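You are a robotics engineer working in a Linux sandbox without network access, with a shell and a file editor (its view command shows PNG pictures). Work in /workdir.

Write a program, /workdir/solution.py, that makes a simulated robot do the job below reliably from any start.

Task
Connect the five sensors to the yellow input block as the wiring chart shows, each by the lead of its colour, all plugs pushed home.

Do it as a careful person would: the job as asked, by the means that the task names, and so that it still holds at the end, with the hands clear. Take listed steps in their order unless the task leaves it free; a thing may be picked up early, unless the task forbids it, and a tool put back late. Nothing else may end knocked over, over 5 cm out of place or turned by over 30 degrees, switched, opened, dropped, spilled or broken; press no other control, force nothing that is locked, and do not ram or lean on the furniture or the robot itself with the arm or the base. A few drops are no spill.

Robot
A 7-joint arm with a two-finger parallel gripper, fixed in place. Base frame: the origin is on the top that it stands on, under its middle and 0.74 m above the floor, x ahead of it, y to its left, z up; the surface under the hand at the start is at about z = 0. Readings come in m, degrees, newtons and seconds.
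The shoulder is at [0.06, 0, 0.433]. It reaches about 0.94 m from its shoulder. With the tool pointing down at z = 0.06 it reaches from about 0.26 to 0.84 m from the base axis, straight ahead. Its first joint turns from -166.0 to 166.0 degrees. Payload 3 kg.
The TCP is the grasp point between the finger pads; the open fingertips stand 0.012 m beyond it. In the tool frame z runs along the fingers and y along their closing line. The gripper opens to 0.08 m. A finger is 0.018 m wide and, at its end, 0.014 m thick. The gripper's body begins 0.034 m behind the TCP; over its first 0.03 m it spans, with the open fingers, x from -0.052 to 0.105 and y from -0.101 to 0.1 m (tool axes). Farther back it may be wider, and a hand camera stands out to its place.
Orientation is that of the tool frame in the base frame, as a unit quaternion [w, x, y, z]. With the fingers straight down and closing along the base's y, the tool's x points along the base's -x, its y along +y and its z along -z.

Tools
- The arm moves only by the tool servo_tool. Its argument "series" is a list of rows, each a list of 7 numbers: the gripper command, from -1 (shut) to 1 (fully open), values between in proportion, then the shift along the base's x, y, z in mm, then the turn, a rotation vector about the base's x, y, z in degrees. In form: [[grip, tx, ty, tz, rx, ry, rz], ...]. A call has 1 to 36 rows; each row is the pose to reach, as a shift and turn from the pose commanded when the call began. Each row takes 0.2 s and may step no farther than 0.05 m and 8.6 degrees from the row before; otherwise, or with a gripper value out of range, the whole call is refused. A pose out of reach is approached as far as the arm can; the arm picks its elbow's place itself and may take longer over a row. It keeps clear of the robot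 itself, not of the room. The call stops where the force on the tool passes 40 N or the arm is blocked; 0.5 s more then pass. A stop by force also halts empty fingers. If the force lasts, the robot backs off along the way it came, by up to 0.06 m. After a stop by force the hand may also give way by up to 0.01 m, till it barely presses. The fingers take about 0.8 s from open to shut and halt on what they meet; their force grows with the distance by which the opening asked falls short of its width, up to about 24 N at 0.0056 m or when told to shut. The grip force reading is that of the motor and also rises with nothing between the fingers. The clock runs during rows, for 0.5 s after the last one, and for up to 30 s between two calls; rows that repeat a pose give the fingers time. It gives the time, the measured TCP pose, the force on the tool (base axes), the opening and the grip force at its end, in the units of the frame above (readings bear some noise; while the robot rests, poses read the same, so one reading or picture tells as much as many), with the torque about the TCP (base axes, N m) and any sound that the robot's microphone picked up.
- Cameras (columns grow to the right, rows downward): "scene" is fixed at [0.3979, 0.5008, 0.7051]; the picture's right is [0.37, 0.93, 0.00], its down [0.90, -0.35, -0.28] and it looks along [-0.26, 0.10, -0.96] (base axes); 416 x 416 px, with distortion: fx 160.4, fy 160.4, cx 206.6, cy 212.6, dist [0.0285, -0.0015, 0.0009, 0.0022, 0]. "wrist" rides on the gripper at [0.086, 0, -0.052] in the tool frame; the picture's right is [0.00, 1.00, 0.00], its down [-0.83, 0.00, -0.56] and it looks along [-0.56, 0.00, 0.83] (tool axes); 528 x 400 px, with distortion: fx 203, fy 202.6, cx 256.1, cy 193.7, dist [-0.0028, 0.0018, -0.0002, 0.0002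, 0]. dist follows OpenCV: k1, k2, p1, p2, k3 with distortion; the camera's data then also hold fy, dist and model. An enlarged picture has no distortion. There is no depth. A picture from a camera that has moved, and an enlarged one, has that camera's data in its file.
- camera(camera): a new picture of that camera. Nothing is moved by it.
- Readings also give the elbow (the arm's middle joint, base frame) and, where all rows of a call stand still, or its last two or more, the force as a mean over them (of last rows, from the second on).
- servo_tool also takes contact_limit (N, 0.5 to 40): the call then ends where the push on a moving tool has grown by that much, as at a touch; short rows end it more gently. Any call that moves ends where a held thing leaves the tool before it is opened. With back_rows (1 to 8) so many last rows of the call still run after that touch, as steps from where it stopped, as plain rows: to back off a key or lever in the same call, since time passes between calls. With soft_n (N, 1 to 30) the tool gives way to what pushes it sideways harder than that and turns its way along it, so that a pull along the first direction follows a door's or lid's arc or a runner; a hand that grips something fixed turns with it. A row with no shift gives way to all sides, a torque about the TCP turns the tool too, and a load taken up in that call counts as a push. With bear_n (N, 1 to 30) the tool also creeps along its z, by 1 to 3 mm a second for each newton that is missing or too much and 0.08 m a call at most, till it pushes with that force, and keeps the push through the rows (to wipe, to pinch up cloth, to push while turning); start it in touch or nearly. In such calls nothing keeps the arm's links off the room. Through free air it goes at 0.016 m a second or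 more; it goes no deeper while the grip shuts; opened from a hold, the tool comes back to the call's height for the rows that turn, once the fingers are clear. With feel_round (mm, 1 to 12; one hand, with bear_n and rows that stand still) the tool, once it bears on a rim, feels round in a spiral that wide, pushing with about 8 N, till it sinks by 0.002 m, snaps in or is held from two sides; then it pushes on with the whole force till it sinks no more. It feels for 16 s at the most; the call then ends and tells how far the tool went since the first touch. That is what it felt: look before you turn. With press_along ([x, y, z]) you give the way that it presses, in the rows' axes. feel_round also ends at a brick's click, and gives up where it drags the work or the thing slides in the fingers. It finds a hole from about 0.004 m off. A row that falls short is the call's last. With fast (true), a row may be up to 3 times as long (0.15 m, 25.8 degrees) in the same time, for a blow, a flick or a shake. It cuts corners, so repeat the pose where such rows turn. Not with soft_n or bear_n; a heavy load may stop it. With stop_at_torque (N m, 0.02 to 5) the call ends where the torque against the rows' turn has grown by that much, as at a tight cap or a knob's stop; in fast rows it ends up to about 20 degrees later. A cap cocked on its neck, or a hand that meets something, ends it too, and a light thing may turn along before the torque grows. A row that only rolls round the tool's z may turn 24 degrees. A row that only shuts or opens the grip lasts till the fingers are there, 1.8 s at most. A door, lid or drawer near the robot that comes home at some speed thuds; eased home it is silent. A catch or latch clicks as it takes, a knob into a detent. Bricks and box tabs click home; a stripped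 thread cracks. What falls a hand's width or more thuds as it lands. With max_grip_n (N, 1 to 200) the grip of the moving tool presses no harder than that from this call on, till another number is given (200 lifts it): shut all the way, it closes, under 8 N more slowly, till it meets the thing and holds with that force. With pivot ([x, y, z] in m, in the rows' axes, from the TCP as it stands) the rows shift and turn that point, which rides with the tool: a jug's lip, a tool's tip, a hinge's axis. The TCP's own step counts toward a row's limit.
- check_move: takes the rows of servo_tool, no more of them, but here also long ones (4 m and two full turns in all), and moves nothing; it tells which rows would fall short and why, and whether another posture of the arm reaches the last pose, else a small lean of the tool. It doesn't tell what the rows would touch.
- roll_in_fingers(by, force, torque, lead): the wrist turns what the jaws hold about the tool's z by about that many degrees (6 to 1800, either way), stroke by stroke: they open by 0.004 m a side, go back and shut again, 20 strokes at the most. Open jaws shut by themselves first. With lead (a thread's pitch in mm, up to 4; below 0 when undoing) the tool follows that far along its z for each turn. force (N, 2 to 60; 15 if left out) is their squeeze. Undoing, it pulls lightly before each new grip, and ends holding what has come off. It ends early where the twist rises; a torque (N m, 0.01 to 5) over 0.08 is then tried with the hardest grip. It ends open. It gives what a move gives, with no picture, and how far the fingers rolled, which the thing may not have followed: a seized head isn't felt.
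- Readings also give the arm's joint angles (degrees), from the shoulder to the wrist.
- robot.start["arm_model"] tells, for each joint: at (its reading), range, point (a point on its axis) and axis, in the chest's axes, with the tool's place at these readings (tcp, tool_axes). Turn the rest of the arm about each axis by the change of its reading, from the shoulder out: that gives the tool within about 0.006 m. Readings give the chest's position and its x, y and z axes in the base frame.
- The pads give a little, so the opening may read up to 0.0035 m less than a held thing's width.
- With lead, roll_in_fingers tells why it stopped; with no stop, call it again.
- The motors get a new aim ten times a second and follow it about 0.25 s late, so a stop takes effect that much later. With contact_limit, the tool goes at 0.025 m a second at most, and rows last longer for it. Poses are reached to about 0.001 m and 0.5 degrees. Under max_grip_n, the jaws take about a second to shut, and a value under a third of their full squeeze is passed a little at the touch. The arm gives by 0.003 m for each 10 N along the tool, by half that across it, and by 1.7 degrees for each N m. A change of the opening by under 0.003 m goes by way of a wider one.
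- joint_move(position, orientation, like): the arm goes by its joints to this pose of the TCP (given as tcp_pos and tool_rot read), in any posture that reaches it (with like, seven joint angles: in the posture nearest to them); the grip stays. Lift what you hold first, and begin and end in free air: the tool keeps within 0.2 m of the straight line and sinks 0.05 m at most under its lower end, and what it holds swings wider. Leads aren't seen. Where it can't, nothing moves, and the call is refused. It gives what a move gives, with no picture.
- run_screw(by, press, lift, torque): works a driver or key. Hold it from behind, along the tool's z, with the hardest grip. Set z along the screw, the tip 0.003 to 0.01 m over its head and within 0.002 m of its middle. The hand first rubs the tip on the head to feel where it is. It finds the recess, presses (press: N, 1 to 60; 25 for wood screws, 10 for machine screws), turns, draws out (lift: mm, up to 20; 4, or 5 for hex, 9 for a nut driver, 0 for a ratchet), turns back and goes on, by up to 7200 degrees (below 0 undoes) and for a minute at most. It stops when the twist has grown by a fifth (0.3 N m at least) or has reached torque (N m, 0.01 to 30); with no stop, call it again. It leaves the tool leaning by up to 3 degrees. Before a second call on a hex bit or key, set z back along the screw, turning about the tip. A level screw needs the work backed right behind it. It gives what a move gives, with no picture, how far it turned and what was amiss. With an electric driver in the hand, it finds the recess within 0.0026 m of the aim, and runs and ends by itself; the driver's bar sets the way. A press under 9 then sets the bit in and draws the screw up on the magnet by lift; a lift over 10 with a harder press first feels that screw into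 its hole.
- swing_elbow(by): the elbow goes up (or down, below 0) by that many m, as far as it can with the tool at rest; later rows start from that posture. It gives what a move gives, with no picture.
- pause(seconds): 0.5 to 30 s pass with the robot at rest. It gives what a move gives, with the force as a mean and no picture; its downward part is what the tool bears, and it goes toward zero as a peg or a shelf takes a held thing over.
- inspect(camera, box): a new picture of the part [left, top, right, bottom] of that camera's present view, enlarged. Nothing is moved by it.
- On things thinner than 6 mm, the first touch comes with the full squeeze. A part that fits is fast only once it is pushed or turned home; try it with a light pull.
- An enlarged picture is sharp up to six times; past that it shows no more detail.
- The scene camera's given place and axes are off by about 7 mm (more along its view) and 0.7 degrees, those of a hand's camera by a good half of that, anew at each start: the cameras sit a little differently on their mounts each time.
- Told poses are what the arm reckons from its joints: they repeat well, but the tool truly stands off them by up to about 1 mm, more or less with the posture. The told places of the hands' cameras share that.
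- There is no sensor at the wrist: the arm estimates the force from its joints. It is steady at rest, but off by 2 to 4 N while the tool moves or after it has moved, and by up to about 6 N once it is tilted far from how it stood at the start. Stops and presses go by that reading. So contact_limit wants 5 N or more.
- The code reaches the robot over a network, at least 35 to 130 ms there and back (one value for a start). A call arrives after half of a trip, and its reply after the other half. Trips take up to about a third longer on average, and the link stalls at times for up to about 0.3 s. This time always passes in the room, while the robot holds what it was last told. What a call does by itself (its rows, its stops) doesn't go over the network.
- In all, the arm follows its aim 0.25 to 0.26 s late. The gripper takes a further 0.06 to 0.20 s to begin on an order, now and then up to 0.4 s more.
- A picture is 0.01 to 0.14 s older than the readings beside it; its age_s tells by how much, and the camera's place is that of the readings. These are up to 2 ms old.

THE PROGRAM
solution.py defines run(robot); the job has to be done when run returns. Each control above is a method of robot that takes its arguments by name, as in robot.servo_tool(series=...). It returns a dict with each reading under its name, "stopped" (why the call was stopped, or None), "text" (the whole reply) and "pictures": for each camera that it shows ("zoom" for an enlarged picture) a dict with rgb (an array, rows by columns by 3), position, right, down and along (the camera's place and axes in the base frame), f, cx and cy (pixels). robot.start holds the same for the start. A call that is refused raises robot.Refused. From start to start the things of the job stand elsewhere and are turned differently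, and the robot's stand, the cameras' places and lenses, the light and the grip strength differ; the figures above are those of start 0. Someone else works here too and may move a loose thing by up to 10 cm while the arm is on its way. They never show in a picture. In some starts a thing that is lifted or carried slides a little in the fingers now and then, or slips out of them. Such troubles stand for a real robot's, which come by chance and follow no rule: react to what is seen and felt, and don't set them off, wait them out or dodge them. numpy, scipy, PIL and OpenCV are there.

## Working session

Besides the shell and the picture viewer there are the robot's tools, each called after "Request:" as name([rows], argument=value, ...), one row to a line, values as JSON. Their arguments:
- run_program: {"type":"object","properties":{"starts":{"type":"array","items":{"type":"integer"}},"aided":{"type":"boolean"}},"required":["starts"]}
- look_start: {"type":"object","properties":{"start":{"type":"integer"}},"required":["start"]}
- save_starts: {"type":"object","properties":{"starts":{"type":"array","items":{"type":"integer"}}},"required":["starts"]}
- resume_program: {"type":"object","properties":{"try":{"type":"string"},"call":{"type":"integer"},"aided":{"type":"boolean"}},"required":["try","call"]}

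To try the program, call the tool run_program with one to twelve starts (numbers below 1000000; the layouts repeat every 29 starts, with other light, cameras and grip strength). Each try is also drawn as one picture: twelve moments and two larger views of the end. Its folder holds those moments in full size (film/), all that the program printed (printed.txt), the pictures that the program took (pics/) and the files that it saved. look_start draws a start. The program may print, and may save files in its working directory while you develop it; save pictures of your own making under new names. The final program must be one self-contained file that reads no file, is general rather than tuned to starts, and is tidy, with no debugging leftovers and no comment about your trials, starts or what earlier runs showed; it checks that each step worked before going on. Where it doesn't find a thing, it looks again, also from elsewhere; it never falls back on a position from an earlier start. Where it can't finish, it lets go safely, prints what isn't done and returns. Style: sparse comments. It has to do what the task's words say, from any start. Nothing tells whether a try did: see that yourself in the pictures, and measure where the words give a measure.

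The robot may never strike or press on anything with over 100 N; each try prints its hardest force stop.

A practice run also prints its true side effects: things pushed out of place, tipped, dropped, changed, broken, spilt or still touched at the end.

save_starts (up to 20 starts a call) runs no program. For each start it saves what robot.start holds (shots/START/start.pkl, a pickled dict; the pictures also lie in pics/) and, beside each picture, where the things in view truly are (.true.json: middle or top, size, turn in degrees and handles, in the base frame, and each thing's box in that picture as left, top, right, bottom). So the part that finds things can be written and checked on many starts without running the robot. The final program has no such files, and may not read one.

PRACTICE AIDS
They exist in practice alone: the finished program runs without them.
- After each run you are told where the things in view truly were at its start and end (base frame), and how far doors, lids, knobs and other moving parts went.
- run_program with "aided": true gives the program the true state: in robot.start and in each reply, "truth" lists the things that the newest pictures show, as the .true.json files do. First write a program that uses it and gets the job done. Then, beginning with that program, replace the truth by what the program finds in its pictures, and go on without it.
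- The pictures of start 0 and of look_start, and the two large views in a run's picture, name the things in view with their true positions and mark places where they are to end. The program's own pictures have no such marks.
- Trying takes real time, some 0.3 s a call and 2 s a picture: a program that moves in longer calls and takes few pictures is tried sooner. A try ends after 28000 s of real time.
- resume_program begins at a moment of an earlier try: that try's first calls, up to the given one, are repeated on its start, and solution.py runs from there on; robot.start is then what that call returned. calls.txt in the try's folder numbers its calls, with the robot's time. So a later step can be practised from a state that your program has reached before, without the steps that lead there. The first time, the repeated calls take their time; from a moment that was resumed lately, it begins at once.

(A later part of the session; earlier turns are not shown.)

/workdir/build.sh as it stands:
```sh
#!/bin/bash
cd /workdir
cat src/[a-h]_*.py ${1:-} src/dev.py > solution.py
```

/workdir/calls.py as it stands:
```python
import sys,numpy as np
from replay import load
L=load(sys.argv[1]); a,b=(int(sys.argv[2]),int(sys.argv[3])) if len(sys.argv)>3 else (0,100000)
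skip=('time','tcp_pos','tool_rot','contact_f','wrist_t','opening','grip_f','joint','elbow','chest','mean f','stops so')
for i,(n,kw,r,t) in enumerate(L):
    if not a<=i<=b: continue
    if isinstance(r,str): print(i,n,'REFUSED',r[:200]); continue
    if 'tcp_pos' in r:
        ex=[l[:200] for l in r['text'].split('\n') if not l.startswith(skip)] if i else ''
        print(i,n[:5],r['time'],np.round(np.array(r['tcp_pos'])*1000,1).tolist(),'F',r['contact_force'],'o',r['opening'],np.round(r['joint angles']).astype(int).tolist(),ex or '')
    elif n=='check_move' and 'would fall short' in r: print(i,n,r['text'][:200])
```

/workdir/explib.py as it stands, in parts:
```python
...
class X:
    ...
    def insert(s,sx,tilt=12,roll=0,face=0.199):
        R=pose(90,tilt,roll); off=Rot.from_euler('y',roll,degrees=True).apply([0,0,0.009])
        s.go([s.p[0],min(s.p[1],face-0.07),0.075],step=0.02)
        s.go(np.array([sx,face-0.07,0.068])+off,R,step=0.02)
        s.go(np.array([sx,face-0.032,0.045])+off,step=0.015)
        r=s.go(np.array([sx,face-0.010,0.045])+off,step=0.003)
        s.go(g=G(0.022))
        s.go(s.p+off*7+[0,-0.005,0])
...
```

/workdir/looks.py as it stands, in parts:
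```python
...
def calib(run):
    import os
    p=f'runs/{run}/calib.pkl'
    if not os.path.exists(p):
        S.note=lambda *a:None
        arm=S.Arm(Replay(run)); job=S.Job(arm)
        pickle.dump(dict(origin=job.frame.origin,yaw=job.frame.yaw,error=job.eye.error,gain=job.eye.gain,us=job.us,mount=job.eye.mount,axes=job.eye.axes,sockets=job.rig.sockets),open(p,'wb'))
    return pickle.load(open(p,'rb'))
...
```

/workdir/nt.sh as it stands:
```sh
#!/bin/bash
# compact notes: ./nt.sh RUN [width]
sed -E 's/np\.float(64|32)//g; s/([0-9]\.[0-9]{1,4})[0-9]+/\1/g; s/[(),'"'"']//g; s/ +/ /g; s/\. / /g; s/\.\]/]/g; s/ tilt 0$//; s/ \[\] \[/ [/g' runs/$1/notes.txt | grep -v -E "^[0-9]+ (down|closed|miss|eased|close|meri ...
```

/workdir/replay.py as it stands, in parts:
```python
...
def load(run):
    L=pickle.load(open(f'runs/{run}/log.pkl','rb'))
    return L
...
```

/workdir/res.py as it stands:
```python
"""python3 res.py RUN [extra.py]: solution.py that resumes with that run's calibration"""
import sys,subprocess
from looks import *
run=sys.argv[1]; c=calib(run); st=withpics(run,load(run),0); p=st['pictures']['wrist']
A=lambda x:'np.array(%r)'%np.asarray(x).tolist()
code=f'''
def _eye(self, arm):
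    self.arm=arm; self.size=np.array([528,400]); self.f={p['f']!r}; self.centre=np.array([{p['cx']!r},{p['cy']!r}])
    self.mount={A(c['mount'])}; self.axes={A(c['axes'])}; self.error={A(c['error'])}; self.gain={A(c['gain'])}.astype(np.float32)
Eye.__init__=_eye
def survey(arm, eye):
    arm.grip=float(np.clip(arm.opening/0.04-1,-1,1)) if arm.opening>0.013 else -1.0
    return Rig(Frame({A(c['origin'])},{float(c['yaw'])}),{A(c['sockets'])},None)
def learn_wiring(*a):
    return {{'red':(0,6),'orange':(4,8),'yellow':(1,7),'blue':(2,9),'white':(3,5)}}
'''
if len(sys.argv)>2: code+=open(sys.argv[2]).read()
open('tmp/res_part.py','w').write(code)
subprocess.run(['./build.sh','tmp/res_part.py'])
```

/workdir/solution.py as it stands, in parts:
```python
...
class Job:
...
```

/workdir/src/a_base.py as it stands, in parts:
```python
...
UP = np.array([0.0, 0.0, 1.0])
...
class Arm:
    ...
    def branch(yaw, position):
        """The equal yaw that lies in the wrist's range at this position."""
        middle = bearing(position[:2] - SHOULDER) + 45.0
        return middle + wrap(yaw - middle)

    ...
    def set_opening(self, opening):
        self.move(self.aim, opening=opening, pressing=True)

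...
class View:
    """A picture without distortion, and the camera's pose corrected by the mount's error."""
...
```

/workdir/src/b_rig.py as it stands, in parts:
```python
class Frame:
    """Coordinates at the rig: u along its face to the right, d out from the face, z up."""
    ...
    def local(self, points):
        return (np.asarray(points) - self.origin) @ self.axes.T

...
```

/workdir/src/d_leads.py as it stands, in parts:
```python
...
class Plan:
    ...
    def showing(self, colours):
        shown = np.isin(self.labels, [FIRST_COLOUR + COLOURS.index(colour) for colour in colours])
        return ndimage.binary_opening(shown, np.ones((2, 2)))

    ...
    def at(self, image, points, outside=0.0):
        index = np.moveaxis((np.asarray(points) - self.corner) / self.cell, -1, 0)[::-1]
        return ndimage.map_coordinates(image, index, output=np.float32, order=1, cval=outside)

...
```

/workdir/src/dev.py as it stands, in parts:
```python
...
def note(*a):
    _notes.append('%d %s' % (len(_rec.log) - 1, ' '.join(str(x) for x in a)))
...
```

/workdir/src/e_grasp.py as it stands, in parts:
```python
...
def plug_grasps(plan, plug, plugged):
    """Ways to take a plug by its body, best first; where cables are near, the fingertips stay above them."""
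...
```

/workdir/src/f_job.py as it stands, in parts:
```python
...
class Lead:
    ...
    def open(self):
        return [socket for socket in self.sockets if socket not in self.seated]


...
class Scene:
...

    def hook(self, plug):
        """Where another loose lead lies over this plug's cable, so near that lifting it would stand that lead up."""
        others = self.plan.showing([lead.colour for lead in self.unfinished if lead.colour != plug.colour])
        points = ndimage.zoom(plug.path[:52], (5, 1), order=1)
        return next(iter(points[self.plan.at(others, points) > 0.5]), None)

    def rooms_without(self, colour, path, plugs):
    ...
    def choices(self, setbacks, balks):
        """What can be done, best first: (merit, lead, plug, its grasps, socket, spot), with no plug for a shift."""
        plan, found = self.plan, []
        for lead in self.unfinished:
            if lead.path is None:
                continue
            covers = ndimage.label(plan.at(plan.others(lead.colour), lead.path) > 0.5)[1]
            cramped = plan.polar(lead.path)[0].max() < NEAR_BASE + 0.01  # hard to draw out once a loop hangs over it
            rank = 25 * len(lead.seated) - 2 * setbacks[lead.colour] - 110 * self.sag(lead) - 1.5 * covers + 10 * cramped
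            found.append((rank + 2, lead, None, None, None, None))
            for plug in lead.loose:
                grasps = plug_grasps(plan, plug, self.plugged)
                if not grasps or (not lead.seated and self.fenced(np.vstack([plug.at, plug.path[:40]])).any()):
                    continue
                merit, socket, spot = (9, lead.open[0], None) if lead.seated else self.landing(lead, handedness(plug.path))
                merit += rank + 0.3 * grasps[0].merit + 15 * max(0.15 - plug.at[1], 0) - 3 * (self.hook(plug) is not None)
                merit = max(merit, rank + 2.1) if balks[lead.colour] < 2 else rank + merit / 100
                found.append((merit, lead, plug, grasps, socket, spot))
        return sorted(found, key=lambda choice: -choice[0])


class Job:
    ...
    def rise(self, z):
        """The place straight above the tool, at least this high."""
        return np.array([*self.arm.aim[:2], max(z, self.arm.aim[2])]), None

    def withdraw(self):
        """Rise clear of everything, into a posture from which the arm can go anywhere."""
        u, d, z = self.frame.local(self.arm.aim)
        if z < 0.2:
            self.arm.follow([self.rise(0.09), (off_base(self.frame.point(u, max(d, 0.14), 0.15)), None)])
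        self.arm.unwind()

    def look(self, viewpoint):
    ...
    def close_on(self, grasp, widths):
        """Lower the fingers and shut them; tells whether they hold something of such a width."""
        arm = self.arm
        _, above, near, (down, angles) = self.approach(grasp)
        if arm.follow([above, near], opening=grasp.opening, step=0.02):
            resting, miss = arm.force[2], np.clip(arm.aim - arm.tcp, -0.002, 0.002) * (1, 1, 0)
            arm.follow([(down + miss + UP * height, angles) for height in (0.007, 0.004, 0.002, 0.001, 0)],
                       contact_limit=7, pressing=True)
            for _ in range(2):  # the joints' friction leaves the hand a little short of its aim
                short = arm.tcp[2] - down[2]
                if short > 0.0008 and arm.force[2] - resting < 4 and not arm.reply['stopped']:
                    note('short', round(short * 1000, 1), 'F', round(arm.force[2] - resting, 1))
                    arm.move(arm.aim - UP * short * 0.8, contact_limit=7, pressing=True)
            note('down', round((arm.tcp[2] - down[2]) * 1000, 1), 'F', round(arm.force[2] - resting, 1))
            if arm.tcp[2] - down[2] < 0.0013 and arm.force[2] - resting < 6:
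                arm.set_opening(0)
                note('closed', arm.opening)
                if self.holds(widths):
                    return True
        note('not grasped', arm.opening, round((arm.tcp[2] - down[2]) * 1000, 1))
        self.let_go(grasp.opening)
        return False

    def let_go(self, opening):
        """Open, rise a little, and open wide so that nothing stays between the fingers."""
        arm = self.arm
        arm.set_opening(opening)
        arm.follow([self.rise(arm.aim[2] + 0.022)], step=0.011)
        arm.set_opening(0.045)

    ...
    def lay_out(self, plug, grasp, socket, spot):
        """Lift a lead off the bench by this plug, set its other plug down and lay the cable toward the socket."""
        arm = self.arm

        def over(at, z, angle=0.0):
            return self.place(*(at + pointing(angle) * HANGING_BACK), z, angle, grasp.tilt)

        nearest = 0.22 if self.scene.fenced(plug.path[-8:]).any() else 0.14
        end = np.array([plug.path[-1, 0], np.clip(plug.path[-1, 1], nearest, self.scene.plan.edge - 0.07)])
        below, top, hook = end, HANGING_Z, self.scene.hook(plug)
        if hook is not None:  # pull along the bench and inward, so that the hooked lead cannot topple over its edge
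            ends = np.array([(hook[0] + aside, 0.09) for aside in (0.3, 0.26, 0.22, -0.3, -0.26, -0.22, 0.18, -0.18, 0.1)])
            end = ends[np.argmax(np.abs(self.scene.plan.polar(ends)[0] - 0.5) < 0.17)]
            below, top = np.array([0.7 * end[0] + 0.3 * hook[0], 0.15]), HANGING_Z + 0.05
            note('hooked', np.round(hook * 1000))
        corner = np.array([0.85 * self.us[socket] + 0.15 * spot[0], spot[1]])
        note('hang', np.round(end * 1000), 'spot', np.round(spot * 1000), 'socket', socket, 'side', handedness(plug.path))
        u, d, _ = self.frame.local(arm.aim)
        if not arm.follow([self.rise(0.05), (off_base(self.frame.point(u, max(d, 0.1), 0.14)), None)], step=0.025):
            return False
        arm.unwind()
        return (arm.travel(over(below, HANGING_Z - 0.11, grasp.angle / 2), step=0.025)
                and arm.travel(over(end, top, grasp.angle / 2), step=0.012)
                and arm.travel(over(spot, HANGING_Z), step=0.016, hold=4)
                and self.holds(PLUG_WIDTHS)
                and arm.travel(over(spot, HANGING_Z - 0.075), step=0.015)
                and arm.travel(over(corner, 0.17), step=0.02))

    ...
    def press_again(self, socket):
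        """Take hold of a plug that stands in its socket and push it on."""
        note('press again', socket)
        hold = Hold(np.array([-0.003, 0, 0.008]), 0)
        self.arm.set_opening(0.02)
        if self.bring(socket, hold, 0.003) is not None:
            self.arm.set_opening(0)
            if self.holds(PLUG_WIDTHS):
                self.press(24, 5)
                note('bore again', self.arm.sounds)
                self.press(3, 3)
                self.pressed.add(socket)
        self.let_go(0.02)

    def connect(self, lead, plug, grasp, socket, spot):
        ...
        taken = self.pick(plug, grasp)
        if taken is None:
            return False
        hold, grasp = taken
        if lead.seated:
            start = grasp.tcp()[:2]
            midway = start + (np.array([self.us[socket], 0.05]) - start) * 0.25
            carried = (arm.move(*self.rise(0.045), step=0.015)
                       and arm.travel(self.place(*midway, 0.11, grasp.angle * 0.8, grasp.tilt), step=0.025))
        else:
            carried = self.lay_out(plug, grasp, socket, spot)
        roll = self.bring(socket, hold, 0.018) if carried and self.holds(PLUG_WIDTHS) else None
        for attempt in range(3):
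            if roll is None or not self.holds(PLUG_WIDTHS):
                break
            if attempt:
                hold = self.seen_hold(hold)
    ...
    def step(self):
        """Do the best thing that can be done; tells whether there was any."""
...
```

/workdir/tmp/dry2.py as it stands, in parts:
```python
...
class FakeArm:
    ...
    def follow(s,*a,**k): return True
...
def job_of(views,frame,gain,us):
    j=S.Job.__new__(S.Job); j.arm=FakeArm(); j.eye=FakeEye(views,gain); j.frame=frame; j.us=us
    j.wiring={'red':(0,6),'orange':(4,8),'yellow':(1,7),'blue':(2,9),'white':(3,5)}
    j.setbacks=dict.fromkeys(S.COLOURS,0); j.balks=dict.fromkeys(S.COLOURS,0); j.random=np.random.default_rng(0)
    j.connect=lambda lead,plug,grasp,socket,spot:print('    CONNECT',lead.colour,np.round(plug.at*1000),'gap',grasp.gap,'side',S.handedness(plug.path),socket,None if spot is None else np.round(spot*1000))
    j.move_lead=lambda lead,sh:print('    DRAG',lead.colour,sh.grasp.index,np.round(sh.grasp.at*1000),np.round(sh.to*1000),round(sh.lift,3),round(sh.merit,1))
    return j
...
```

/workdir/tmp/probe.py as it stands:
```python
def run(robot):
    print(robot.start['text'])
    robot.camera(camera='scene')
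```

Request:
resume_program(try="040_start174", call=357)

```text
start 174: the program ran to its end; ended at 426 s after 1 calls; force stops 1, the hardest at 40 N; side effects: none; picture: runs/047_start174/film.png
truly, at the start (base frame, m): red lead middle [0.414, 0.358, 0.002]; red plug middle [0.341, 0.448, 0.006], turned 29.0 degrees; red plug middle [0.378, 0.468, 0.006], turned 29.0 degrees; yellow lead middle [0.234, 0.184, 0.002]; yellow plug middle [0.136, 0.245, 0.006], turned 48.0 degrees; yellow plug middle [0.164, 0.276, 0.006], turned 48.0 degrees; blue lead middle [0.512, 0.409, 0.002]; blue plug middle [0.43, 0.491, 0.006], turned 34.0 degrees; blue plug middle [0.465, 0.515, 0.006], turned 34.0 degrees; white lead middle [0.352, 0.285, 0.004]; white plug middle [0.289, 0.377, 0.006], turned 22.0 degrees; white plug middle [0.324, 0.402, 0.006], turned 19.0 degrees; orange lead middle [0.337, 0.211, 0.003]; orange plug middle [0.239, 0.285, 0.006], turned 43.0 degrees; orange plug middle [0.281, 0.303, 0.006], turned 49.0 degrees; wiring chart middle [0.162, 0.562, 0.145], turned 46.0 degrees
truly, at the end (base frame, m): red lead middle [0.43, 0.404, 0.012]; red plug middle [0.352, 0.29, 0.006], turned 117.0 degrees; red plug middle [0.321, 0.513, 0.045], turned 45.0 degrees; yellow lead middle [0.302, 0.382, 0.026]; yellow plug middle [0.145, 0.336, 0.045], turned 45.0 degrees; yellow plug middle [0.346, 0.538, 0.045], turned 45.0 degrees; blue lead middle [0.333, 0.43, 0.023]; blue plug middle [0.176, 0.368, 0.045], turned 45.0 degrees; blue plug middle [0.396, 0.587, 0.045], turned 45.0 degrees; white lead middle [0.427, 0.429, 0.009]; white plug middle [0.388, 0.326, 0.006], turned 150.0 degrees; white plug middle [0.369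, 0.327, 0.006], turned 156.0 degrees; orange lead middle [0.375, 0.425, 0.017]; orange plug middle [0.24, 0.432, 0.045], turned 45.0 degrees; orange plug middle [0.371, 0.563, 0.045], turned 45.0 degrees; wiring chart middle [0.162, 0.562, 0.145], turned 46.0 degrees
time: 425.9
tcp_pos: [0.2418, 0.2855, 0.1423]
tool_rot: [0.124, 0.889, -0.397, -0.19]
contact_force: [1.6, 1.9, 0.3]
wrist_torque: [-0.28, 0.23, 0.18]
opening: 0.0451
grip_force: 0.0
joint angles: [20.5, 16.6, 29.0, 152.5, 15.9, 34.2, -96.8]
elbow: [0.1948, 0.0931, 0.7151]
out of reach, approached as far as the arm can: row 1
chest position: [0.0, -0.0001, 0.4332]
chest axes: [[1.0, 0.0, 0.0], [0.0, 1.0, 0.0], [0.0, 0.0, 1.0]]
stops so far: 1, the hardest at 40 N
```

```bash
cd /workdir && cp old/final_040.py solution.py; ls runs/047*/film runs/047*/pics | tail -22
```

```text
runs/047_start174/film:
00_411s.png
01_411s.png
02_411s.png
03_426s.png
04_426s.png
05_426s.png
06_426s.png
07_426s.png
08_426s.png
09_426s.png
10_426s.png
11_426s.png

runs/047_start174/pics:
405_scene.json
405_scene.png
```

```bash
cd /workdir && cp tmp/probe.py solution.py
```

```text
(no output)
```

Request:
resume_program(try="040_start174", call=351)

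```text
start 174: the program ran to its end; ended at 419 s after 1 calls; force stops 0; side effects: none; picture: runs/048_start174/film.png
truly, at the start (base frame, m): red lead middle [0.414, 0.358, 0.002]; red plug middle [0.341, 0.448, 0.006], turned 29.0 degrees; red plug middle [0.378, 0.468, 0.006], turned 29.0 degrees; yellow lead middle [0.234, 0.184, 0.002]; yellow plug middle [0.136, 0.245, 0.006], turned 48.0 degrees; yellow plug middle [0.164, 0.276, 0.006], turned 48.0 degrees; blue lead middle [0.512, 0.409, 0.002]; blue plug middle [0.43, 0.491, 0.006], turned 34.0 degrees; blue plug middle [0.465, 0.515, 0.006], turned 34.0 degrees; white lead middle [0.352, 0.285, 0.004]; white plug middle [0.289, 0.377, 0.006], turned 22.0 degrees; white plug middle [0.324, 0.402, 0.006], turned 19.0 degrees; orange lead middle [0.337, 0.211, 0.003]; orange plug middle [0.239, 0.285, 0.006], turned 43.0 degrees; orange plug middle [0.281, 0.303, 0.006], turned 49.0 degrees; wiring chart middle [0.162, 0.562, 0.145], turned 46.0 degrees
truly, at the end (base frame, m): red lead middle [0.43, 0.404, 0.012]; red plug middle [0.352, 0.29, 0.006], turned 117.0 degrees; red plug middle [0.321, 0.513, 0.045], turned 45.0 degrees; yellow lead middle [0.302, 0.382, 0.026]; yellow plug middle [0.145, 0.336, 0.045], turned 45.0 degrees; yellow plug middle [0.346, 0.538, 0.045], turned 45.0 degrees; blue lead middle [0.333, 0.43, 0.023]; blue plug middle [0.176, 0.368, 0.045], turned 45.0 degrees; blue plug middle [0.396, 0.587, 0.045], turned 45.0 degrees; white lead middle [0.427, 0.429, 0.009]; white plug middle [0.388, 0.326, 0.006], turned 150.0 degrees; white plug middle [0.369, 0.327, 0.006], turned 156.0 degrees; orange lead middle [0.375, 0.425, 0.017]; orange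 plug middle [0.24, 0.432, 0.045], turned 45.0 degrees; orange plug middle [0.371, 0.563, 0.045], turned 45.0 degrees; wiring chart middle [0.162, 0.562, 0.145], turned 46.0 degrees
time: 418.7
tcp_pos: [0.1134, 0.3092, 0.054]
tool_rot: [0.126, 0.89, -0.397, -0.188]
contact_force: [16.7, -17.2, 0.2]
mean force: [10.83, -9.8, 0.01]
wrist_torque: [-0.14, 0.24, 0.21]
opening: 0.0
grip_force: 16.3
joint angles: [36.9, 36.2, 30.2, 154.3, 22.3, 9.8, -89.9]
elbow: [0.23, 0.18, 0.6459]
joints allow a turn about the tool's z of: [110.0, -30.0]
chest position: [0.0, -0.0001, 0.4332]
chest axes: [[1.0, 0.0, 0.0], [0.0, 1.0, 0.0], [0.0, 0.0, 1.0]]
```

```bash
cd /workdir && cp old/final_040.py solution.py; ls runs/048*/pics | tail -2
```

```text
399_scene.json
399_scene.png
```

```bash
cd /workdir && cp tmp/probe.py solution.py
```

```text
(no output)
```

Request:
resume_program(try="040_start174", call=356)

```text
start 174: the program ran to its end; ended at 425 s after 1 calls; force stops 1, the hardest at 40 N; side effects: none; picture: runs/049_start174/film.png
truly, at the start (base frame, m): red lead middle [0.414, 0.358, 0.002]; red plug middle [0.341, 0.448, 0.006], turned 29.0 degrees; red plug middle [0.378, 0.468, 0.006], turned 29.0 degrees; yellow lead middle [0.234, 0.184, 0.002]; yellow plug middle [0.136, 0.245, 0.006], turned 48.0 degrees; yellow plug middle [0.164, 0.276, 0.006], turned 48.0 degrees; blue lead middle [0.512, 0.409, 0.002]; blue plug middle [0.43, 0.491, 0.006], turned 34.0 degrees; blue plug middle [0.465, 0.515, 0.006], turned 34.0 degrees; white lead middle [0.352, 0.285, 0.004]; white plug middle [0.289, 0.377, 0.006], turned 22.0 degrees; white plug middle [0.324, 0.402, 0.006], turned 19.0 degrees; orange lead middle [0.337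, 0.211, 0.003]; orange plug middle [0.239, 0.285, 0.006], turned 43.0 degrees; orange plug middle [0.281, 0.303, 0.006], turned 49.0 degrees; wiring chart middle [0.162, 0.562, 0.145], turned 46.0 degrees
truly, at the end (base frame, m): red lead middle [0.43, 0.404, 0.012]; red plug middle [0.352, 0.29, 0.006], turned 117.0 degrees; red plug middle [0.321, 0.513, 0.045], turned 45.0 degrees; yellow lead middle [0.302, 0.382, 0.026]; yellow plug middle [0.145, 0.336, 0.045], turned 45.0 degrees; yellow plug middle [0.346, 0.538, 0.045], turned 45.0 degrees; blue lead middle [0.333, 0.43, 0.023]; blue plug middle [0.176, 0.368, 0.045], turned 45.0 degrees; blue plug middle [0.396, 0.587, 0.045], turned 45.0 degrees; white lead middle [0.427, 0.429, 0.009]; white plug middle [0.388, 0.326, 0.006], turned 150.0 degrees; white plug middle [0.369, 0.327, 0.006], turned 156.0 degrees; orange lead middle [0.375, 0.425, 0.017]; orange plug middle [0.24, 0.432, 0.045], turned 45.0 degrees; orange plug middle [0.371, 0.563, 0.045], turned 45.0 degrees; wiring chart middle [0.162, 0.562, 0.145], turned 46.0 degrees
time: 425.0
tcp_pos: [0.2423, 0.2854, 0.1425]
tool_rot: [0.124, 0.889, -0.397, -0.19]
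contact_force: [0.9, 2.1, 0.8]
wrist_torque: [-0.29, 0.11, 0.18]
opening: 0.0451
grip_force: 0.0
joint angles: [20.5, 16.6, 29.0, 152.5, 15.9, 34.3, -96.9]
elbow: [0.1948, 0.0931, 0.7151]
joints allow a turn about the tool's z of: [230.0, -170.0]
chest position: [0.0, -0.0001, 0.4332]
chest axes: [[1.0, -0.0001, 0.0], [0.0001, 1.0, 0.0], [0.0, 0.0, 1.0]]
stops so far: 1, the hardest at 40 N
```

```bash
cd /workdir && cp old/final_040.py solution.py; ls runs/049*/pics | tail -2
```

```text
406_scene.json
406_scene.png
```

```bash
cd /workdir && cp tmp/probe.py solution.py; grep -h "carry to" runs/03[089]_*/notes.txt runs/041*/notes.txt | awk '{print $4,$6}' | sort | uniq -c
```

```text
     13 0 0
     25 0 12
     38 1 0
     37 2 0
     35 3 0
     36 4 0
     35 5 0
     36 6 0
     37 7 0
     35 8 0
     36 9 0
```

Request:
resume_program(try="040_start174", call=353)

```text
start 174: the program ran to its end; ended at 421 s after 1 calls; force stops 0; side effects: none; picture: runs/050_start174/film.png
truly, at the start (base frame, m): red lead middle [0.414, 0.358, 0.002]; red plug middle [0.341, 0.448, 0.006], turned 29.0 degrees; red plug middle [0.378, 0.468, 0.006], turned 29.0 degrees; yellow lead middle [0.234, 0.184, 0.002]; yellow plug middle [0.136, 0.245, 0.006], turned 48.0 degrees; yellow plug middle [0.164, 0.276, 0.006], turned 48.0 degrees; blue lead middle [0.512, 0.409, 0.002]; blue plug middle [0.43, 0.491, 0.006], turned 34.0 degrees; blue plug middle [0.465, 0.515, 0.006], turned 34.0 degrees; white lead middle [0.352, 0.285, 0.004]; white plug middle [0.289, 0.377, 0.006], turned 22.0 degrees; white plug middle [0.324, 0.402, 0.006], turned 19.0 degrees; orange lead middle [0.337, 0.211, 0.003]; orange plug middle [0.239, 0.285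, 0.006], turned 43.0 degrees; orange plug middle [0.281, 0.303, 0.006], turned 49.0 degrees; wiring chart middle [0.162, 0.562, 0.145], turned 46.0 degrees
truly, at the end (base frame, m): red lead middle [0.43, 0.404, 0.012]; red plug middle [0.352, 0.29, 0.006], turned 117.0 degrees; red plug middle [0.321, 0.513, 0.045], turned 45.0 degrees; yellow lead middle [0.302, 0.382, 0.026]; yellow plug middle [0.145, 0.336, 0.045], turned 45.0 degrees; yellow plug middle [0.346, 0.538, 0.045], turned 45.0 degrees; blue lead middle [0.333, 0.43, 0.023]; blue plug middle [0.176, 0.368, 0.045], turned 45.0 degrees; blue plug middle [0.396, 0.587, 0.045], turned 45.0 degrees; white lead middle [0.427, 0.429, 0.009]; white plug middle [0.388, 0.326, 0.006], turned 150.0 degrees; white plug middle [0.369, 0.327, 0.006], turned 156.0 degrees; orange lead middle [0.375, 0.425, 0.017]; orange plug middle [0.24, 0.432, 0.045], turned 45.0 degrees; orange plug middle [0.371, 0.563, 0.045], turned 45.0 degrees; wiring chart middle [0.162, 0.562, 0.145], turned 46.0 degrees
time: 421.2
tcp_pos: [0.1135, 0.3091, 0.054]
tool_rot: [0.124, 0.889, -0.397, -0.19]
contact_force: [3.3, 0.8, -1.5]
mean force: [3.4, -0.13, -0.41]
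wrist_torque: [-0.21, 0.48, 0.04]
opening: 0.0201
grip_force: 0.1
joint angles: [36.0, 36.5, 30.7, 154.4, 22.2, 9.5, -90.3]
elbow: [0.233, 0.178, 0.6449]
joints allow a turn about the tool's z of: [20.0, -30.0]
chest position: [0.0, -0.0001, 0.4332]
chest axes: [[1.0, 0.0, 0.0], [0.0, 1.0, 0.0], [0.0, 0.0, 1.0]]
```

```bash
cd /workdir && cp old/final_040.py solution.py; ls runs/050*/pics | tail -2
```

```text
402_scene.json
402_scene.png
```

```bash
cd /workdir && cp tmp/probe.py solution.py
```

```text
(no output)
```

Request:
resume_program(try="040_start174", call=354)

```text
start 174: the program ran to its end; ended at 422 s after 1 calls; force stops 1, the hardest at 40 N; side effects: none; picture: runs/051_start174/film.png
truly, at the start (base frame, m): red lead middle [0.414, 0.358, 0.002]; red plug middle [0.341, 0.448, 0.006], turned 29.0 degrees; red plug middle [0.378, 0.468, 0.006], turned 29.0 degrees; yellow lead middle [0.234, 0.184, 0.002]; yellow plug middle [0.136, 0.245, 0.006], turned 48.0 degrees; yellow plug middle [0.164, 0.276, 0.006], turned 48.0 degrees; blue lead middle [0.512, 0.409, 0.002]; blue plug middle [0.43, 0.491, 0.006], turned 34.0 degrees; blue plug middle [0.465, 0.515, 0.006], turned 34.0 degrees; white lead middle [0.352, 0.285, 0.004]; white plug middle [0.289, 0.377, 0.006], turned 22.0 degrees; white plug middle [0.324, 0.402, 0.006], turned 19.0 degrees; orange lead middle [0.337, 0.211, 0.003]; orange plug middle [0.239, 0.285, 0.006], turned 43.0 degrees; orange plug middle [0.281, 0.303, 0.006], turned 49.0 degrees; wiring chart middle [0.162, 0.562, 0.145], turned 46.0 degrees
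truly, at the end (base frame, m): red lead middle [0.43, 0.404, 0.012]; red plug middle [0.352, 0.29, 0.006], turned 117.0 degrees; red plug middle [0.321, 0.513, 0.045], turned 45.0 degrees; yellow lead middle [0.302, 0.382, 0.026]; yellow plug middle [0.145, 0.336, 0.045], turned 45.0 degrees; yellow plug middle [0.346, 0.538, 0.045], turned 45.0 degrees; blue lead middle [0.333, 0.43, 0.023]; blue plug middle [0.176, 0.368, 0.045], turned 45.0 degrees; blue plug middle [0.396, 0.587, 0.045], turned 45.0 degrees; white lead middle [0.427, 0.429, 0.009]; white plug middle [0.388, 0.326, 0.006], turned 150.0 degrees; white plug middle [0.369, 0.327, 0.006], turned 156.0 degrees; orange lead middle [0.375, 0.425, 0.017]; orange plug middle [0.24, 0.432, 0.045], turned 45.0 degrees; orange plug middle [0.371, 0.563, 0.045], turned 45.0 degrees; wiring chart middle [0.162, 0.562, 0.145], turned 46.0 degrees
time: 422.3
tcp_pos: [0.1135, 0.309, 0.0677]
tool_rot: [0.124, 0.89, -0.396, -0.19]
contact_force: [0.5, 0.7, -1.0]
wrist_torque: [-0.19, 0.23, 0.11]
opening: 0.0201
grip_force: 0.0
joint angles: [34.8, 33.5, 32.4, 155.7, 22.6, 11.2, -89.7]
elbow: [0.2258, 0.1691, 0.6581]
joints allow a turn about the tool's z of: [110.0, -40.0]
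chest position: [0.0, -0.0001, 0.4332]
chest axes: [[1.0, 0.0, 0.0], [0.0, 1.0, 0.0], [0.0, 0.0, 1.0]]
stops so far: 1, the hardest at 40 N
stopped in row 2: the force on the tool passed its limit at 40 N (the readings are from after the stop); the commanded pose is now the measured one
```

```bash
cd /workdir && cp old/final_040.py solution.py; ls runs/051*/pics | tail -2; python3 - <<'E'
import cv2,glob,numpy as np
a=cv2.imread(sorted(glob.glob('runs/051*/pics/*scene.png'))[-1]); f=cv2.imread(glob.glob('runs/051*/film.png')[0])
cv2.imwrite('tmp/a.png',np.hstack([cv2.resize(a[60:260,130:330],(600,600),interpolation=cv2.INTER_CUBIC),cv2.resize(f[600:,696:1224],(792,600))]))
E
```

```text
403_scene.json
403_scene.png
```

View /workdir/tmp/a.png

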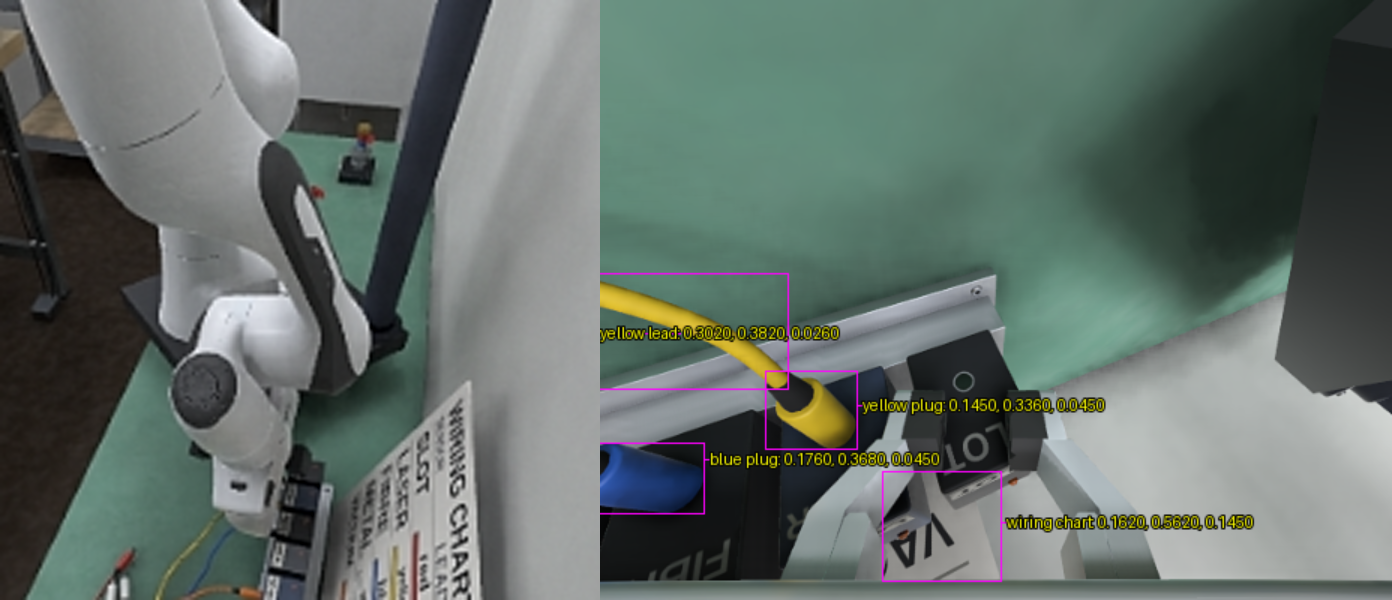

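```bash
cd /workdir && python3 - <<'E'
p='src/f_job.py'; s=open(p).read()
def rep(old,new,n=1):
    global s
    assert s.count(old)==n,(old,s.count(old)); s=s.replace(old,new)
rep('''    def hook(self, plug):
        """Where another loose lead lies over this plug's cable, so near that lifting it would stand that lead up."""
        others = self.plan.showing([lead.colour for lead in self.unfinished if lead.colour != plug.colour])
        points = ndimage.zoom(plug.path[:52], (5, 1), order=1)
        return next(iter(points[self.plan.at(others, points) > 0.5]), None)
''','''    def crossing(self, plug, leads):
        """Where one of these leads first lies over this plug's cable, near enough to be lifted with it; or None."""
        others = self.plan.showing([lead.colour for lead in leads if lead.colour != plug.colour])
        points = ndimage.zoom(plug.path[:52], (5, 1), order=1)
        return next(iter(points[self.plan.at(others, points) > 0.5]), None)

    def hook(self, plug):
        return self.crossing(plug, self.unfinished)

    def patience(self, plug):
        """How many setbacks to bear before lifting a lead from among the plugged-in cables by this plug."""
        fenced = self.fenced(np.vstack([plug.at, plug.path[:40]]))
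        under = self.crossing(plug, [lead for lead in self.leads if not lead.open]) is not None
        return (0, 1.5, 5)[int(fenced[0]) + int(fenced.any() and under)]
''')
rep("if not grasps or (not lead.seated and self.fenced(np.vstack([plug.at, plug.path[:40]])).any()):",
    "if not grasps or (not lead.seated and setbacks[lead.colour] < self.patience(plug)):")
rep('''    def withdraw(self):
''','''    def turn(self):
        """How far the wrist has to turn back for the hand to face the rig."""
        return self.arm.angles[0] - self.arm.branch(self.frame.yaw, self.arm.aim)

    def withdraw(self):
''')
rep('''        u, d, _ = self.frame.local(arm.aim)
        if not arm.follow([self.rise(0.05)''','''        (u, d, _), turn = self.frame.local(arm.aim), self.turn()
        if not arm.follow([self.rise(0.05)''')
rep("grasp.angle / 2), step","turn / 2), step",2)
rep("0.11, grasp.angle * 0.8, grasp.tilt)","0.11, self.turn() * 0.8, grasp.tilt)")
rep('''        for _ in range(2):
            for roll in (0, 12, -12, 22, -22):
''','''        for rolls in ((0, 12, -12), (0, 12, -12, 17, -17, 22, -22)):
            for roll in rolls:
''')
rep('''    def let_go(self, opening):
        """Open, rise a little, and open wide so that nothing stays between the fingers."""
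        arm = self.arm
        arm.set_opening(opening)
        arm.follow([self.rise(arm.aim[2] + 0.022)], step=0.011)
''','''    def let_go(self, opening, back=0.0):
        """Open, rise a little, this far back from the rig, and open wide so that nothing stays between the fingers."""
        arm = self.arm
        arm.set_opening(opening)
        arm.follow([(arm.aim + self.frame.axes[1] * back + UP * z, None) for z in (0.004, 0.022)], step=0.011)
''')
rep("self.let_go(0.02)","self.let_go(0.02, 0.005)",3)
open(p,'w').write(s)
E
./build.sh; cat > tmp/dry3.py <<'E'
import sys; sys.path.insert(0,'.'); sys.path.insert(0,'tmp')
from dry2 import *
import glob,json,re
def groups(run):
    fs=sorted(glob.glob(f'runs/{run}/pics/*_zoom.png'),key=lambda f:int(re.search(r'/(\d+)_zoom',f)[1]))
    n=[int(re.search(r'/(\d+)_zoom',f)[1]) for f in fs]; g=[];i=0
    while i<len(fs)-3:
        if n[i+3]-n[i]==3: g.append(fs[i:i+4]); i+=4
        else: i+=1
    return g
def vw(f,c):
    p=json.load(open(f[:-3]+'json')); p['rgb']=cv2.imread(f)[...,::-1]
    return S.View(p,np.array(p['position']),c['error'])
if __name__=='__main__':
    c=calib(sys.argv[2]); G=groups(sys.argv[1])
    for k in map(int,sys.argv[3:]):
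        j=job_of([vw(f,c) for f in G[k]],S.Frame(c['origin'],c['yaw']),c['gain'],c['us']); S.note=lambda *a:None
        j.look((0,0.18)); sc=j.scene
        print(k,[(p.colour[0],*np.round(p.at*1000).astype(int).tolist(),round(p.angle),'pat',sc.patience(p),'g',len(S.plug_grasps(sc.plan,p,sc.plugged))) for l in sc.unfinished for p in l.loose],end='')
        j.step() or print()
E
python3 tmp/dry3.py 040_start174 041_start174 9 13 14 15 16 17 18 19 20 23 26 27 28 31 34 35
```

```text
9 [('r', 42, 73, -16, 'pat', 5, 'g', 0), ('r', 82, 85, -16, 'pat', 5, 'g', 0), ('w', -2, 91, 67, 'pat', 5, 'g', 0)]    DRAG red 38 [  4. 267.] [-56. 404.] 0.0 14.0
13 [('w', -13, 208, 120, 'pat', 0, 'g', 0), ('w', -20, 193, 125, 'pat', 0, 'g', 0)]    DRAG white 14 [ 56. 138.] [ -4. 134.] 0.11 6.0
14 [('w', -73, 190, 121, 'pat', 0, 'g', 30), ('w', -17, 227, 158, 'pat', 0, 'g', 30)]    CONNECT white [-73. 190.] gap 0.002 side 1 3 [179. 190.]
15 [('w', -78, 181, 135, 'pat', 0, 'g', 30), ('w', -35, 203, 164, 'pat', 0, 'g', 30)]    CONNECT white [-78. 181.] gap 0.002 side 1 3 [179. 190.]
16 [('w', -102, 194, 125, 'pat', 1.5, 'g', 30), ('w', -43, 233, 160, 'pat', 1.5, 'g', 30)]    DRAG white 4 [-29. 192.] [-48. 169.] 0.0 10.7
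17 [('w', -59, 213, 156, 'pat', 1.5, 'g', 30), ('w', -106, 183, 126, 'pat', 1.5, 'g', 30)]    DRAG white 2 [-45. 182.] [-149.  193.] 0.05 9.2
18 [('w', -168, 227, 141, 'pat', 0, 'g', 0), ('w', -185, 217, 147, 'pat', 0, 'g', 0)]    DRAG white 6 [-157.  170.] [-167.  111.] 0.07 8.2
19 [('w', -196, 168, 159, 'pat', 1.5, 'g', 30), ('w', -170, 229, 145, 'pat', 1.5, 'g', 30)]    DRAG white 2 [-151.  201.] [-122.  193.] 0.05 9.2
20 [('w', -199, 178, 130, 'pat', 0, 'g', 30), ('w', -141, 223, 139, 'pat', 0, 'g', 30)]    CONNECT white [-141.  223.] gap 0.002 side 1 3 [179. 190.]
23 [('w', -119, 181, 150, 'pat', 0, 'g', 30), ('w', -72, 218, 138, 'pat', 0, 'g', 30)]    CONNECT white [-72. 218.] gap 0.002 side 1 3 [179. 190.]
26 [('w', -137, 216, 166, 'pat', 0, 'g', 30), ('w', -90, 213, 147, 'pat', 0, 'g', 30)]    CONNECT white [-90. 213.] gap 0.002 side 1 3 [179. 190.]
27 [('w', -167, 223, 176, 'pat', 1.5, 'g', 30), ('w', -93, 229, 176, 'pat', 1.5, 'g', 30)]    DRAG white 8 [-91. 165.] [-61. 161.] 0.08 15.4
28 [('w', -93, 229, 176, 'pat', 1.5, 'g', 30), ('w', -167, 223, 176, 'pat', 1.5, 'g', 30)]    DRAG white 8 [-90. 165.] [-60. 161.] 0.08 15.2
31 [('w', -22, 222, -179, 'pat', 1.5, 'g', 30), ('w', -181, 208, 162, 'pat', 1.5, 'g', 30)]    DRAG white 4 [-24. 178.] [  6. 182.] 0.06 15.8
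34 [('w', -188, 221, 133, 'pat', 0, 'g', 30), ('w', 54, 271, -123, 'pat', 0, 'g', 30)]    CONNECT white [ 54. 271.] gap 0.002 side 1 3 [184. 190.]
35 [('w', 3, 70, -77, 'pat', 5, 'g', 0), ('w', -62, 149, -100, 'pat', 0, 'g', 0)]
```

```bash
cd /workdir && cat > tmp/extra.py <<'E'
_work = Job.work
def _first(self):
    self.let_go(0.02, 0.005)
    note('after let go', self.arm.reply['text'][-200:].replace('\n', ' | '))
    _work(self)
Job.work = _first
E
python3 res.py 041_start174 tmp/extra.py && python3 -m py_compile solution.py && echo ok
```

```text
ok
```

Request:
resume_program(try="040_start174", call=353)

```text
start 174: the program ran to its end; ended at 564 s after 111 calls; force stops 0; side effects: none; picture: runs/052_start174/film.png
truly, at the start (base frame, m): red lead middle [0.414, 0.358, 0.002]; red plug middle [0.341, 0.448, 0.006], turned 29.0 degrees; red plug middle [0.378, 0.468, 0.006], turned 29.0 degrees; yellow lead middle [0.234, 0.184, 0.002]; yellow plug middle [0.136, 0.245, 0.006], turned 48.0 degrees; yellow plug middle [0.164, 0.276, 0.006], turned 48.0 degrees; blue lead middle [0.512, 0.409, 0.002]; blue plug middle [0.43, 0.491, 0.006], turned 34.0 degrees; blue plug middle [0.465, 0.515, 0.006], turned 34.0 degrees; white lead middle [0.352, 0.285, 0.004]; white plug middle [0.289, 0.377, 0.006], turned 22.0 degrees; white plug middle [0.324, 0.402, 0.006], turned 19.0 degrees; orange lead middle [0.337, 0.211, 0.003]; orange plug middle [0.239, 0.285, 0.006], turned 43.0 degrees; orange plug middle [0.281, 0.303, 0.006], turned 49.0 degrees; wiring chart middle [0.162, 0.562, 0.145], turned 46.0 degrees
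truly, at the end (base frame, m): red lead middle [0.272, 0.353, 0.027]; red plug middle [0.114, 0.303, 0.045], turned 44.0 degrees; red plug middle [0.321, 0.513, 0.045], turned 45.0 degrees; yellow lead middle [0.302, 0.381, 0.025]; yellow plug middle [0.145, 0.336, 0.045], turned 45.0 degrees; yellow plug middle [0.346, 0.538, 0.045], turned 45.0 degrees; blue lead middle [0.334, 0.43, 0.024]; blue plug middle [0.176, 0.368, 0.045], turned 45.0 degrees; blue plug middle [0.395, 0.587, 0.045], turned 45.0 degrees; white lead middle [0.33, 0.368, 0.029]; white plug middle [0.208, 0.4, 0.045], turned -135.0 degrees; white plug middle [0.297, 0.488, 0.045], turned 45.0 degrees; orange lead middle [0.376, 0.424, 0.02]; orange plug middle [0.24, 0.432, 0.045], turned 45.0 degrees; orange plug middle [0.371, 0.563, 0.045], turned 45.0 degrees; wiring chart middle [0.162, 0.562, 0.145], turned 46.0 degrees
All five leads are connected and all ten plugs are home.
```

```bash
cd /workdir && cp old/final_040.py solution.py; ./nt.sh 052_start174 170 | grep -v regrasp; python3 calls.py 052_start174 0 5 | cut -c1-200
```

```text
3 after let go -89.9] | elbow: [0.222 0.16 0.666] | joints allow a turn about the tools z of: [240.0 -180.0] | chest position: [0.0 -0.000 0.433] | chest axes: [[1.0 0.0 
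11 look [r [6] [-61 194 72] w [-10 194 105 -22 180 111]]
12 pick red [-61 194] 72 turn 0 gap 0.004 tilt 0 roll 0
37 look [w [-10 194 105 -23 180 111]]
38 drag white index 10 [ 46 151] -66 to [-29 155] lift 0.0 merit 7.3
54 look [w [-39 237 152 -92 185 102]]
55 pick white [-39 237] 152 turn 0 gap 0.00 tilt 0 roll 0
62 hang [-67 180] spot [179 190] socket 3 side 1
82 look [w [3] [149 268 -91]]
83 pick white [149 268] -91 turn 0 gap 0.00 tilt 0 roll 0
105 look []
107 gaps [1.6 0.3 0.3 0.4 0.4] skew [ 0.1 -0.4 -0.2 0.2 0.3]
109 gaps [0.6 0.6 0.4 0.6 0.4] skew [-0.3 -0.1 0.2 0.3 0.6]
111 setbacks [0.0 0.0 0.0 0.0 0.5]
0 start 421.2 [113.5, 309.1, 54.0] F [3.3, 0.8, -1.5] o 0.0201 [36, 36, 31, 154, 22, 10, -90] 
1 servo 422.0 [113.5, 309.1, 54.0] F [3.3, 0.8, -1.8] o 0.0201 [36, 36, 31, 154, 22, 10, -90] 
2 servo 423.2 [116.6, 305.6, 75.9] F [1.1, 0.6, -0.9] o 0.0201 [33, 32, 33, 157, 23, 12, -90] 
3 servo 424.2 [116.6, 305.6, 75.8] F [0.7, 0.6, -0.4] o 0.0451 [33, 32, 33, 157, 23, 12, -90] 
4 servo 425.9 [246.1, 280.6, 150.1] F [0.9, 2.8, -1.7] o 0.0451 [19, 15, 30, 153, 16, 36, -98] 
5 swing 426.8 [246.2, 280.6, 150.1] F [1.3, 2.6, -2.0] o 0.0451 [19, 15, 30, 153, 16, 36, -98] ['out of reach, approached as far as the arm can: row 1']
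```

```bash
cd /workdir; md5sum solution.py old/final_040.py; sed -n '/^12 pick/,/^38 /p' runs/052_start174/notes.txt | cut -c1-170; python3 calls.py 052_start174 16 33 | cut -c1-210; python3 - <<'E'
import cv2,glob,numpy as np
fs=sorted(glob.glob('runs/052_start174/pics/*zoom.png'))[-2:]
cv2.imwrite('tmp/a.png',cv2.resize(cv2.imread(fs[0])[130:330],None,fx=2.4,fy=2.4,interpolation=cv2.INTER_CUBIC))
E
```

```text
268113af7b87697b89bf37a4aedf355a  solution.py
268113af7b87697b89bf37a4aedf355a  old/final_040.py
12 pick red [-61. 194.] 72 turn 0 gap 0.0043 tilt 0 roll 0
14 close [ 2.9 -0.2] -0.9 1.59
15 regrasp turn 0 gap 0.0043 tilt 0 roll 0
17 down 0.1 F -1.8
18 closed 0.0109
22 carry to 0 roll 12
24 pushed [] [-0.3  4.   0.2] [ 1.3 -2.5  0.1] 0.0109
25 bore ['snap'] [-0.8  0.5  0.3] [ 13.3 -16.    0.9] 0.0109
37 look [('w', [], [(-10, 194, 105), (-23, 180, 111)])]
37 choices [(np.float64(-17.4), 'w', False)]
38 drag white index 10 [ 46. 151.] -66 to [-29. 155.] lift 0.09 merit 7.3
16 servo 437.0 [351.7, 289.7, 27.6] F [0.9, 2.1, 1.1] o 0.024 [31, 41, 3, 138, -60, 2, -113] 
17 servo 438.6 [351.4, 289.9, 16.4] F [-0.2, 0.7, -0.7] o 0.024 [33, 43, 1, 136, -61, 1, -112] 
18 servo 439.7 [351.4, 290.0, 16.4] F [-1.1, 1.1, -1.0] o 0.0109 [33, 43, 1, 136, -61, 1, -112] 
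19 servo 440.7 [351.9, 289.2, 44.3] F [0.0, -0.6, -1.1] o 0.0109 [27, 38, 6, 140, -59, 4, -115] 
20 servo 442.1 [298.1, 286.9, 109.6] F [1.7, 0.7, -2.3] o 0.0109 [26, 23, 14, 153, -49, 7, -105] 
21 check_move would fall short: row 3 (row 3: the arm would meet the robot's body; short by 0.011 m and 0.0 degrees; another posture of the arm reaches the last pose)
23 servo 445.4 [126.0, 293.9, 54.9] F [1.2, 0.0, 1.0] o 0.0109 [57, 31, 10, 158, -23, 2, -47] 
24 servo 447.3 [116.3, 303.9, 55.3] F [1.3, -2.5, 0.1] o 0.0109 [58, 31, 11, 157, -22, 3, -45] ["stopped in row 5: the force on the tool changed by as much as was asked; the commanded pose now lies on the row's
25 servo 449.1 [113.4, 306.0, 55.4] F [13.3, -16.0, 0.9] o 0.0109 [58, 32, 11, 157, -21, 3, -43] ['heard: snap']
26 servo 450.4 [114.5, 305.2, 55.4] F [4.2, -6.4, -2.3] o 0.0109 [58, 32, 11, 157, -22, 2, -44] 
27 servo 452.8 [114.5, 305.1, 55.4] F [0.1, 1.9, -3.2] o 0.0197 [58, 32, 11, 157, -22, 2, -44] 
28 servo 453.9 [117.4, 303.3, 76.7] F [2.1, 2.2, -1.0] o 0.0197 [53, 27, 15, 159, -22, 6, -46] 
29 servo 455.1 [117.3, 303.3, 76.9] F [2.4, 2.4, -1.2] o 0.0449 [53, 27, 16, 159, -22, 6, -46] 
30 servo 456.7 [244.7, 283.0, 149.5] F [-0.9, 2.1, -2.9] o 0.0449 [21, 12, 31, 158, -11, 24, -72] 
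31 swing 457.6 [244.6, 283.1, 149.5] F [-1.3, 1.4, -1.7] o 0.0449 [22, 12, 31, 158, -11, 24, -72] ['out of reach, approached as far as the arm can: row 1']
32 servo 459.4 [340.4, 387.6, 306.5] F [-1.8, 1.0, -1.8] o 0.0298 [27, 2, 32, 136, -27, 51, -57] 
33 swing 460.2 [340.3, 387.4, 306.3] F [-1.5, 1.0, -2.1] o 0.0298 [27, 2, 32, 136, -27, 51, -57] ['out of reach, approached as far as the arm can: row 1']
```

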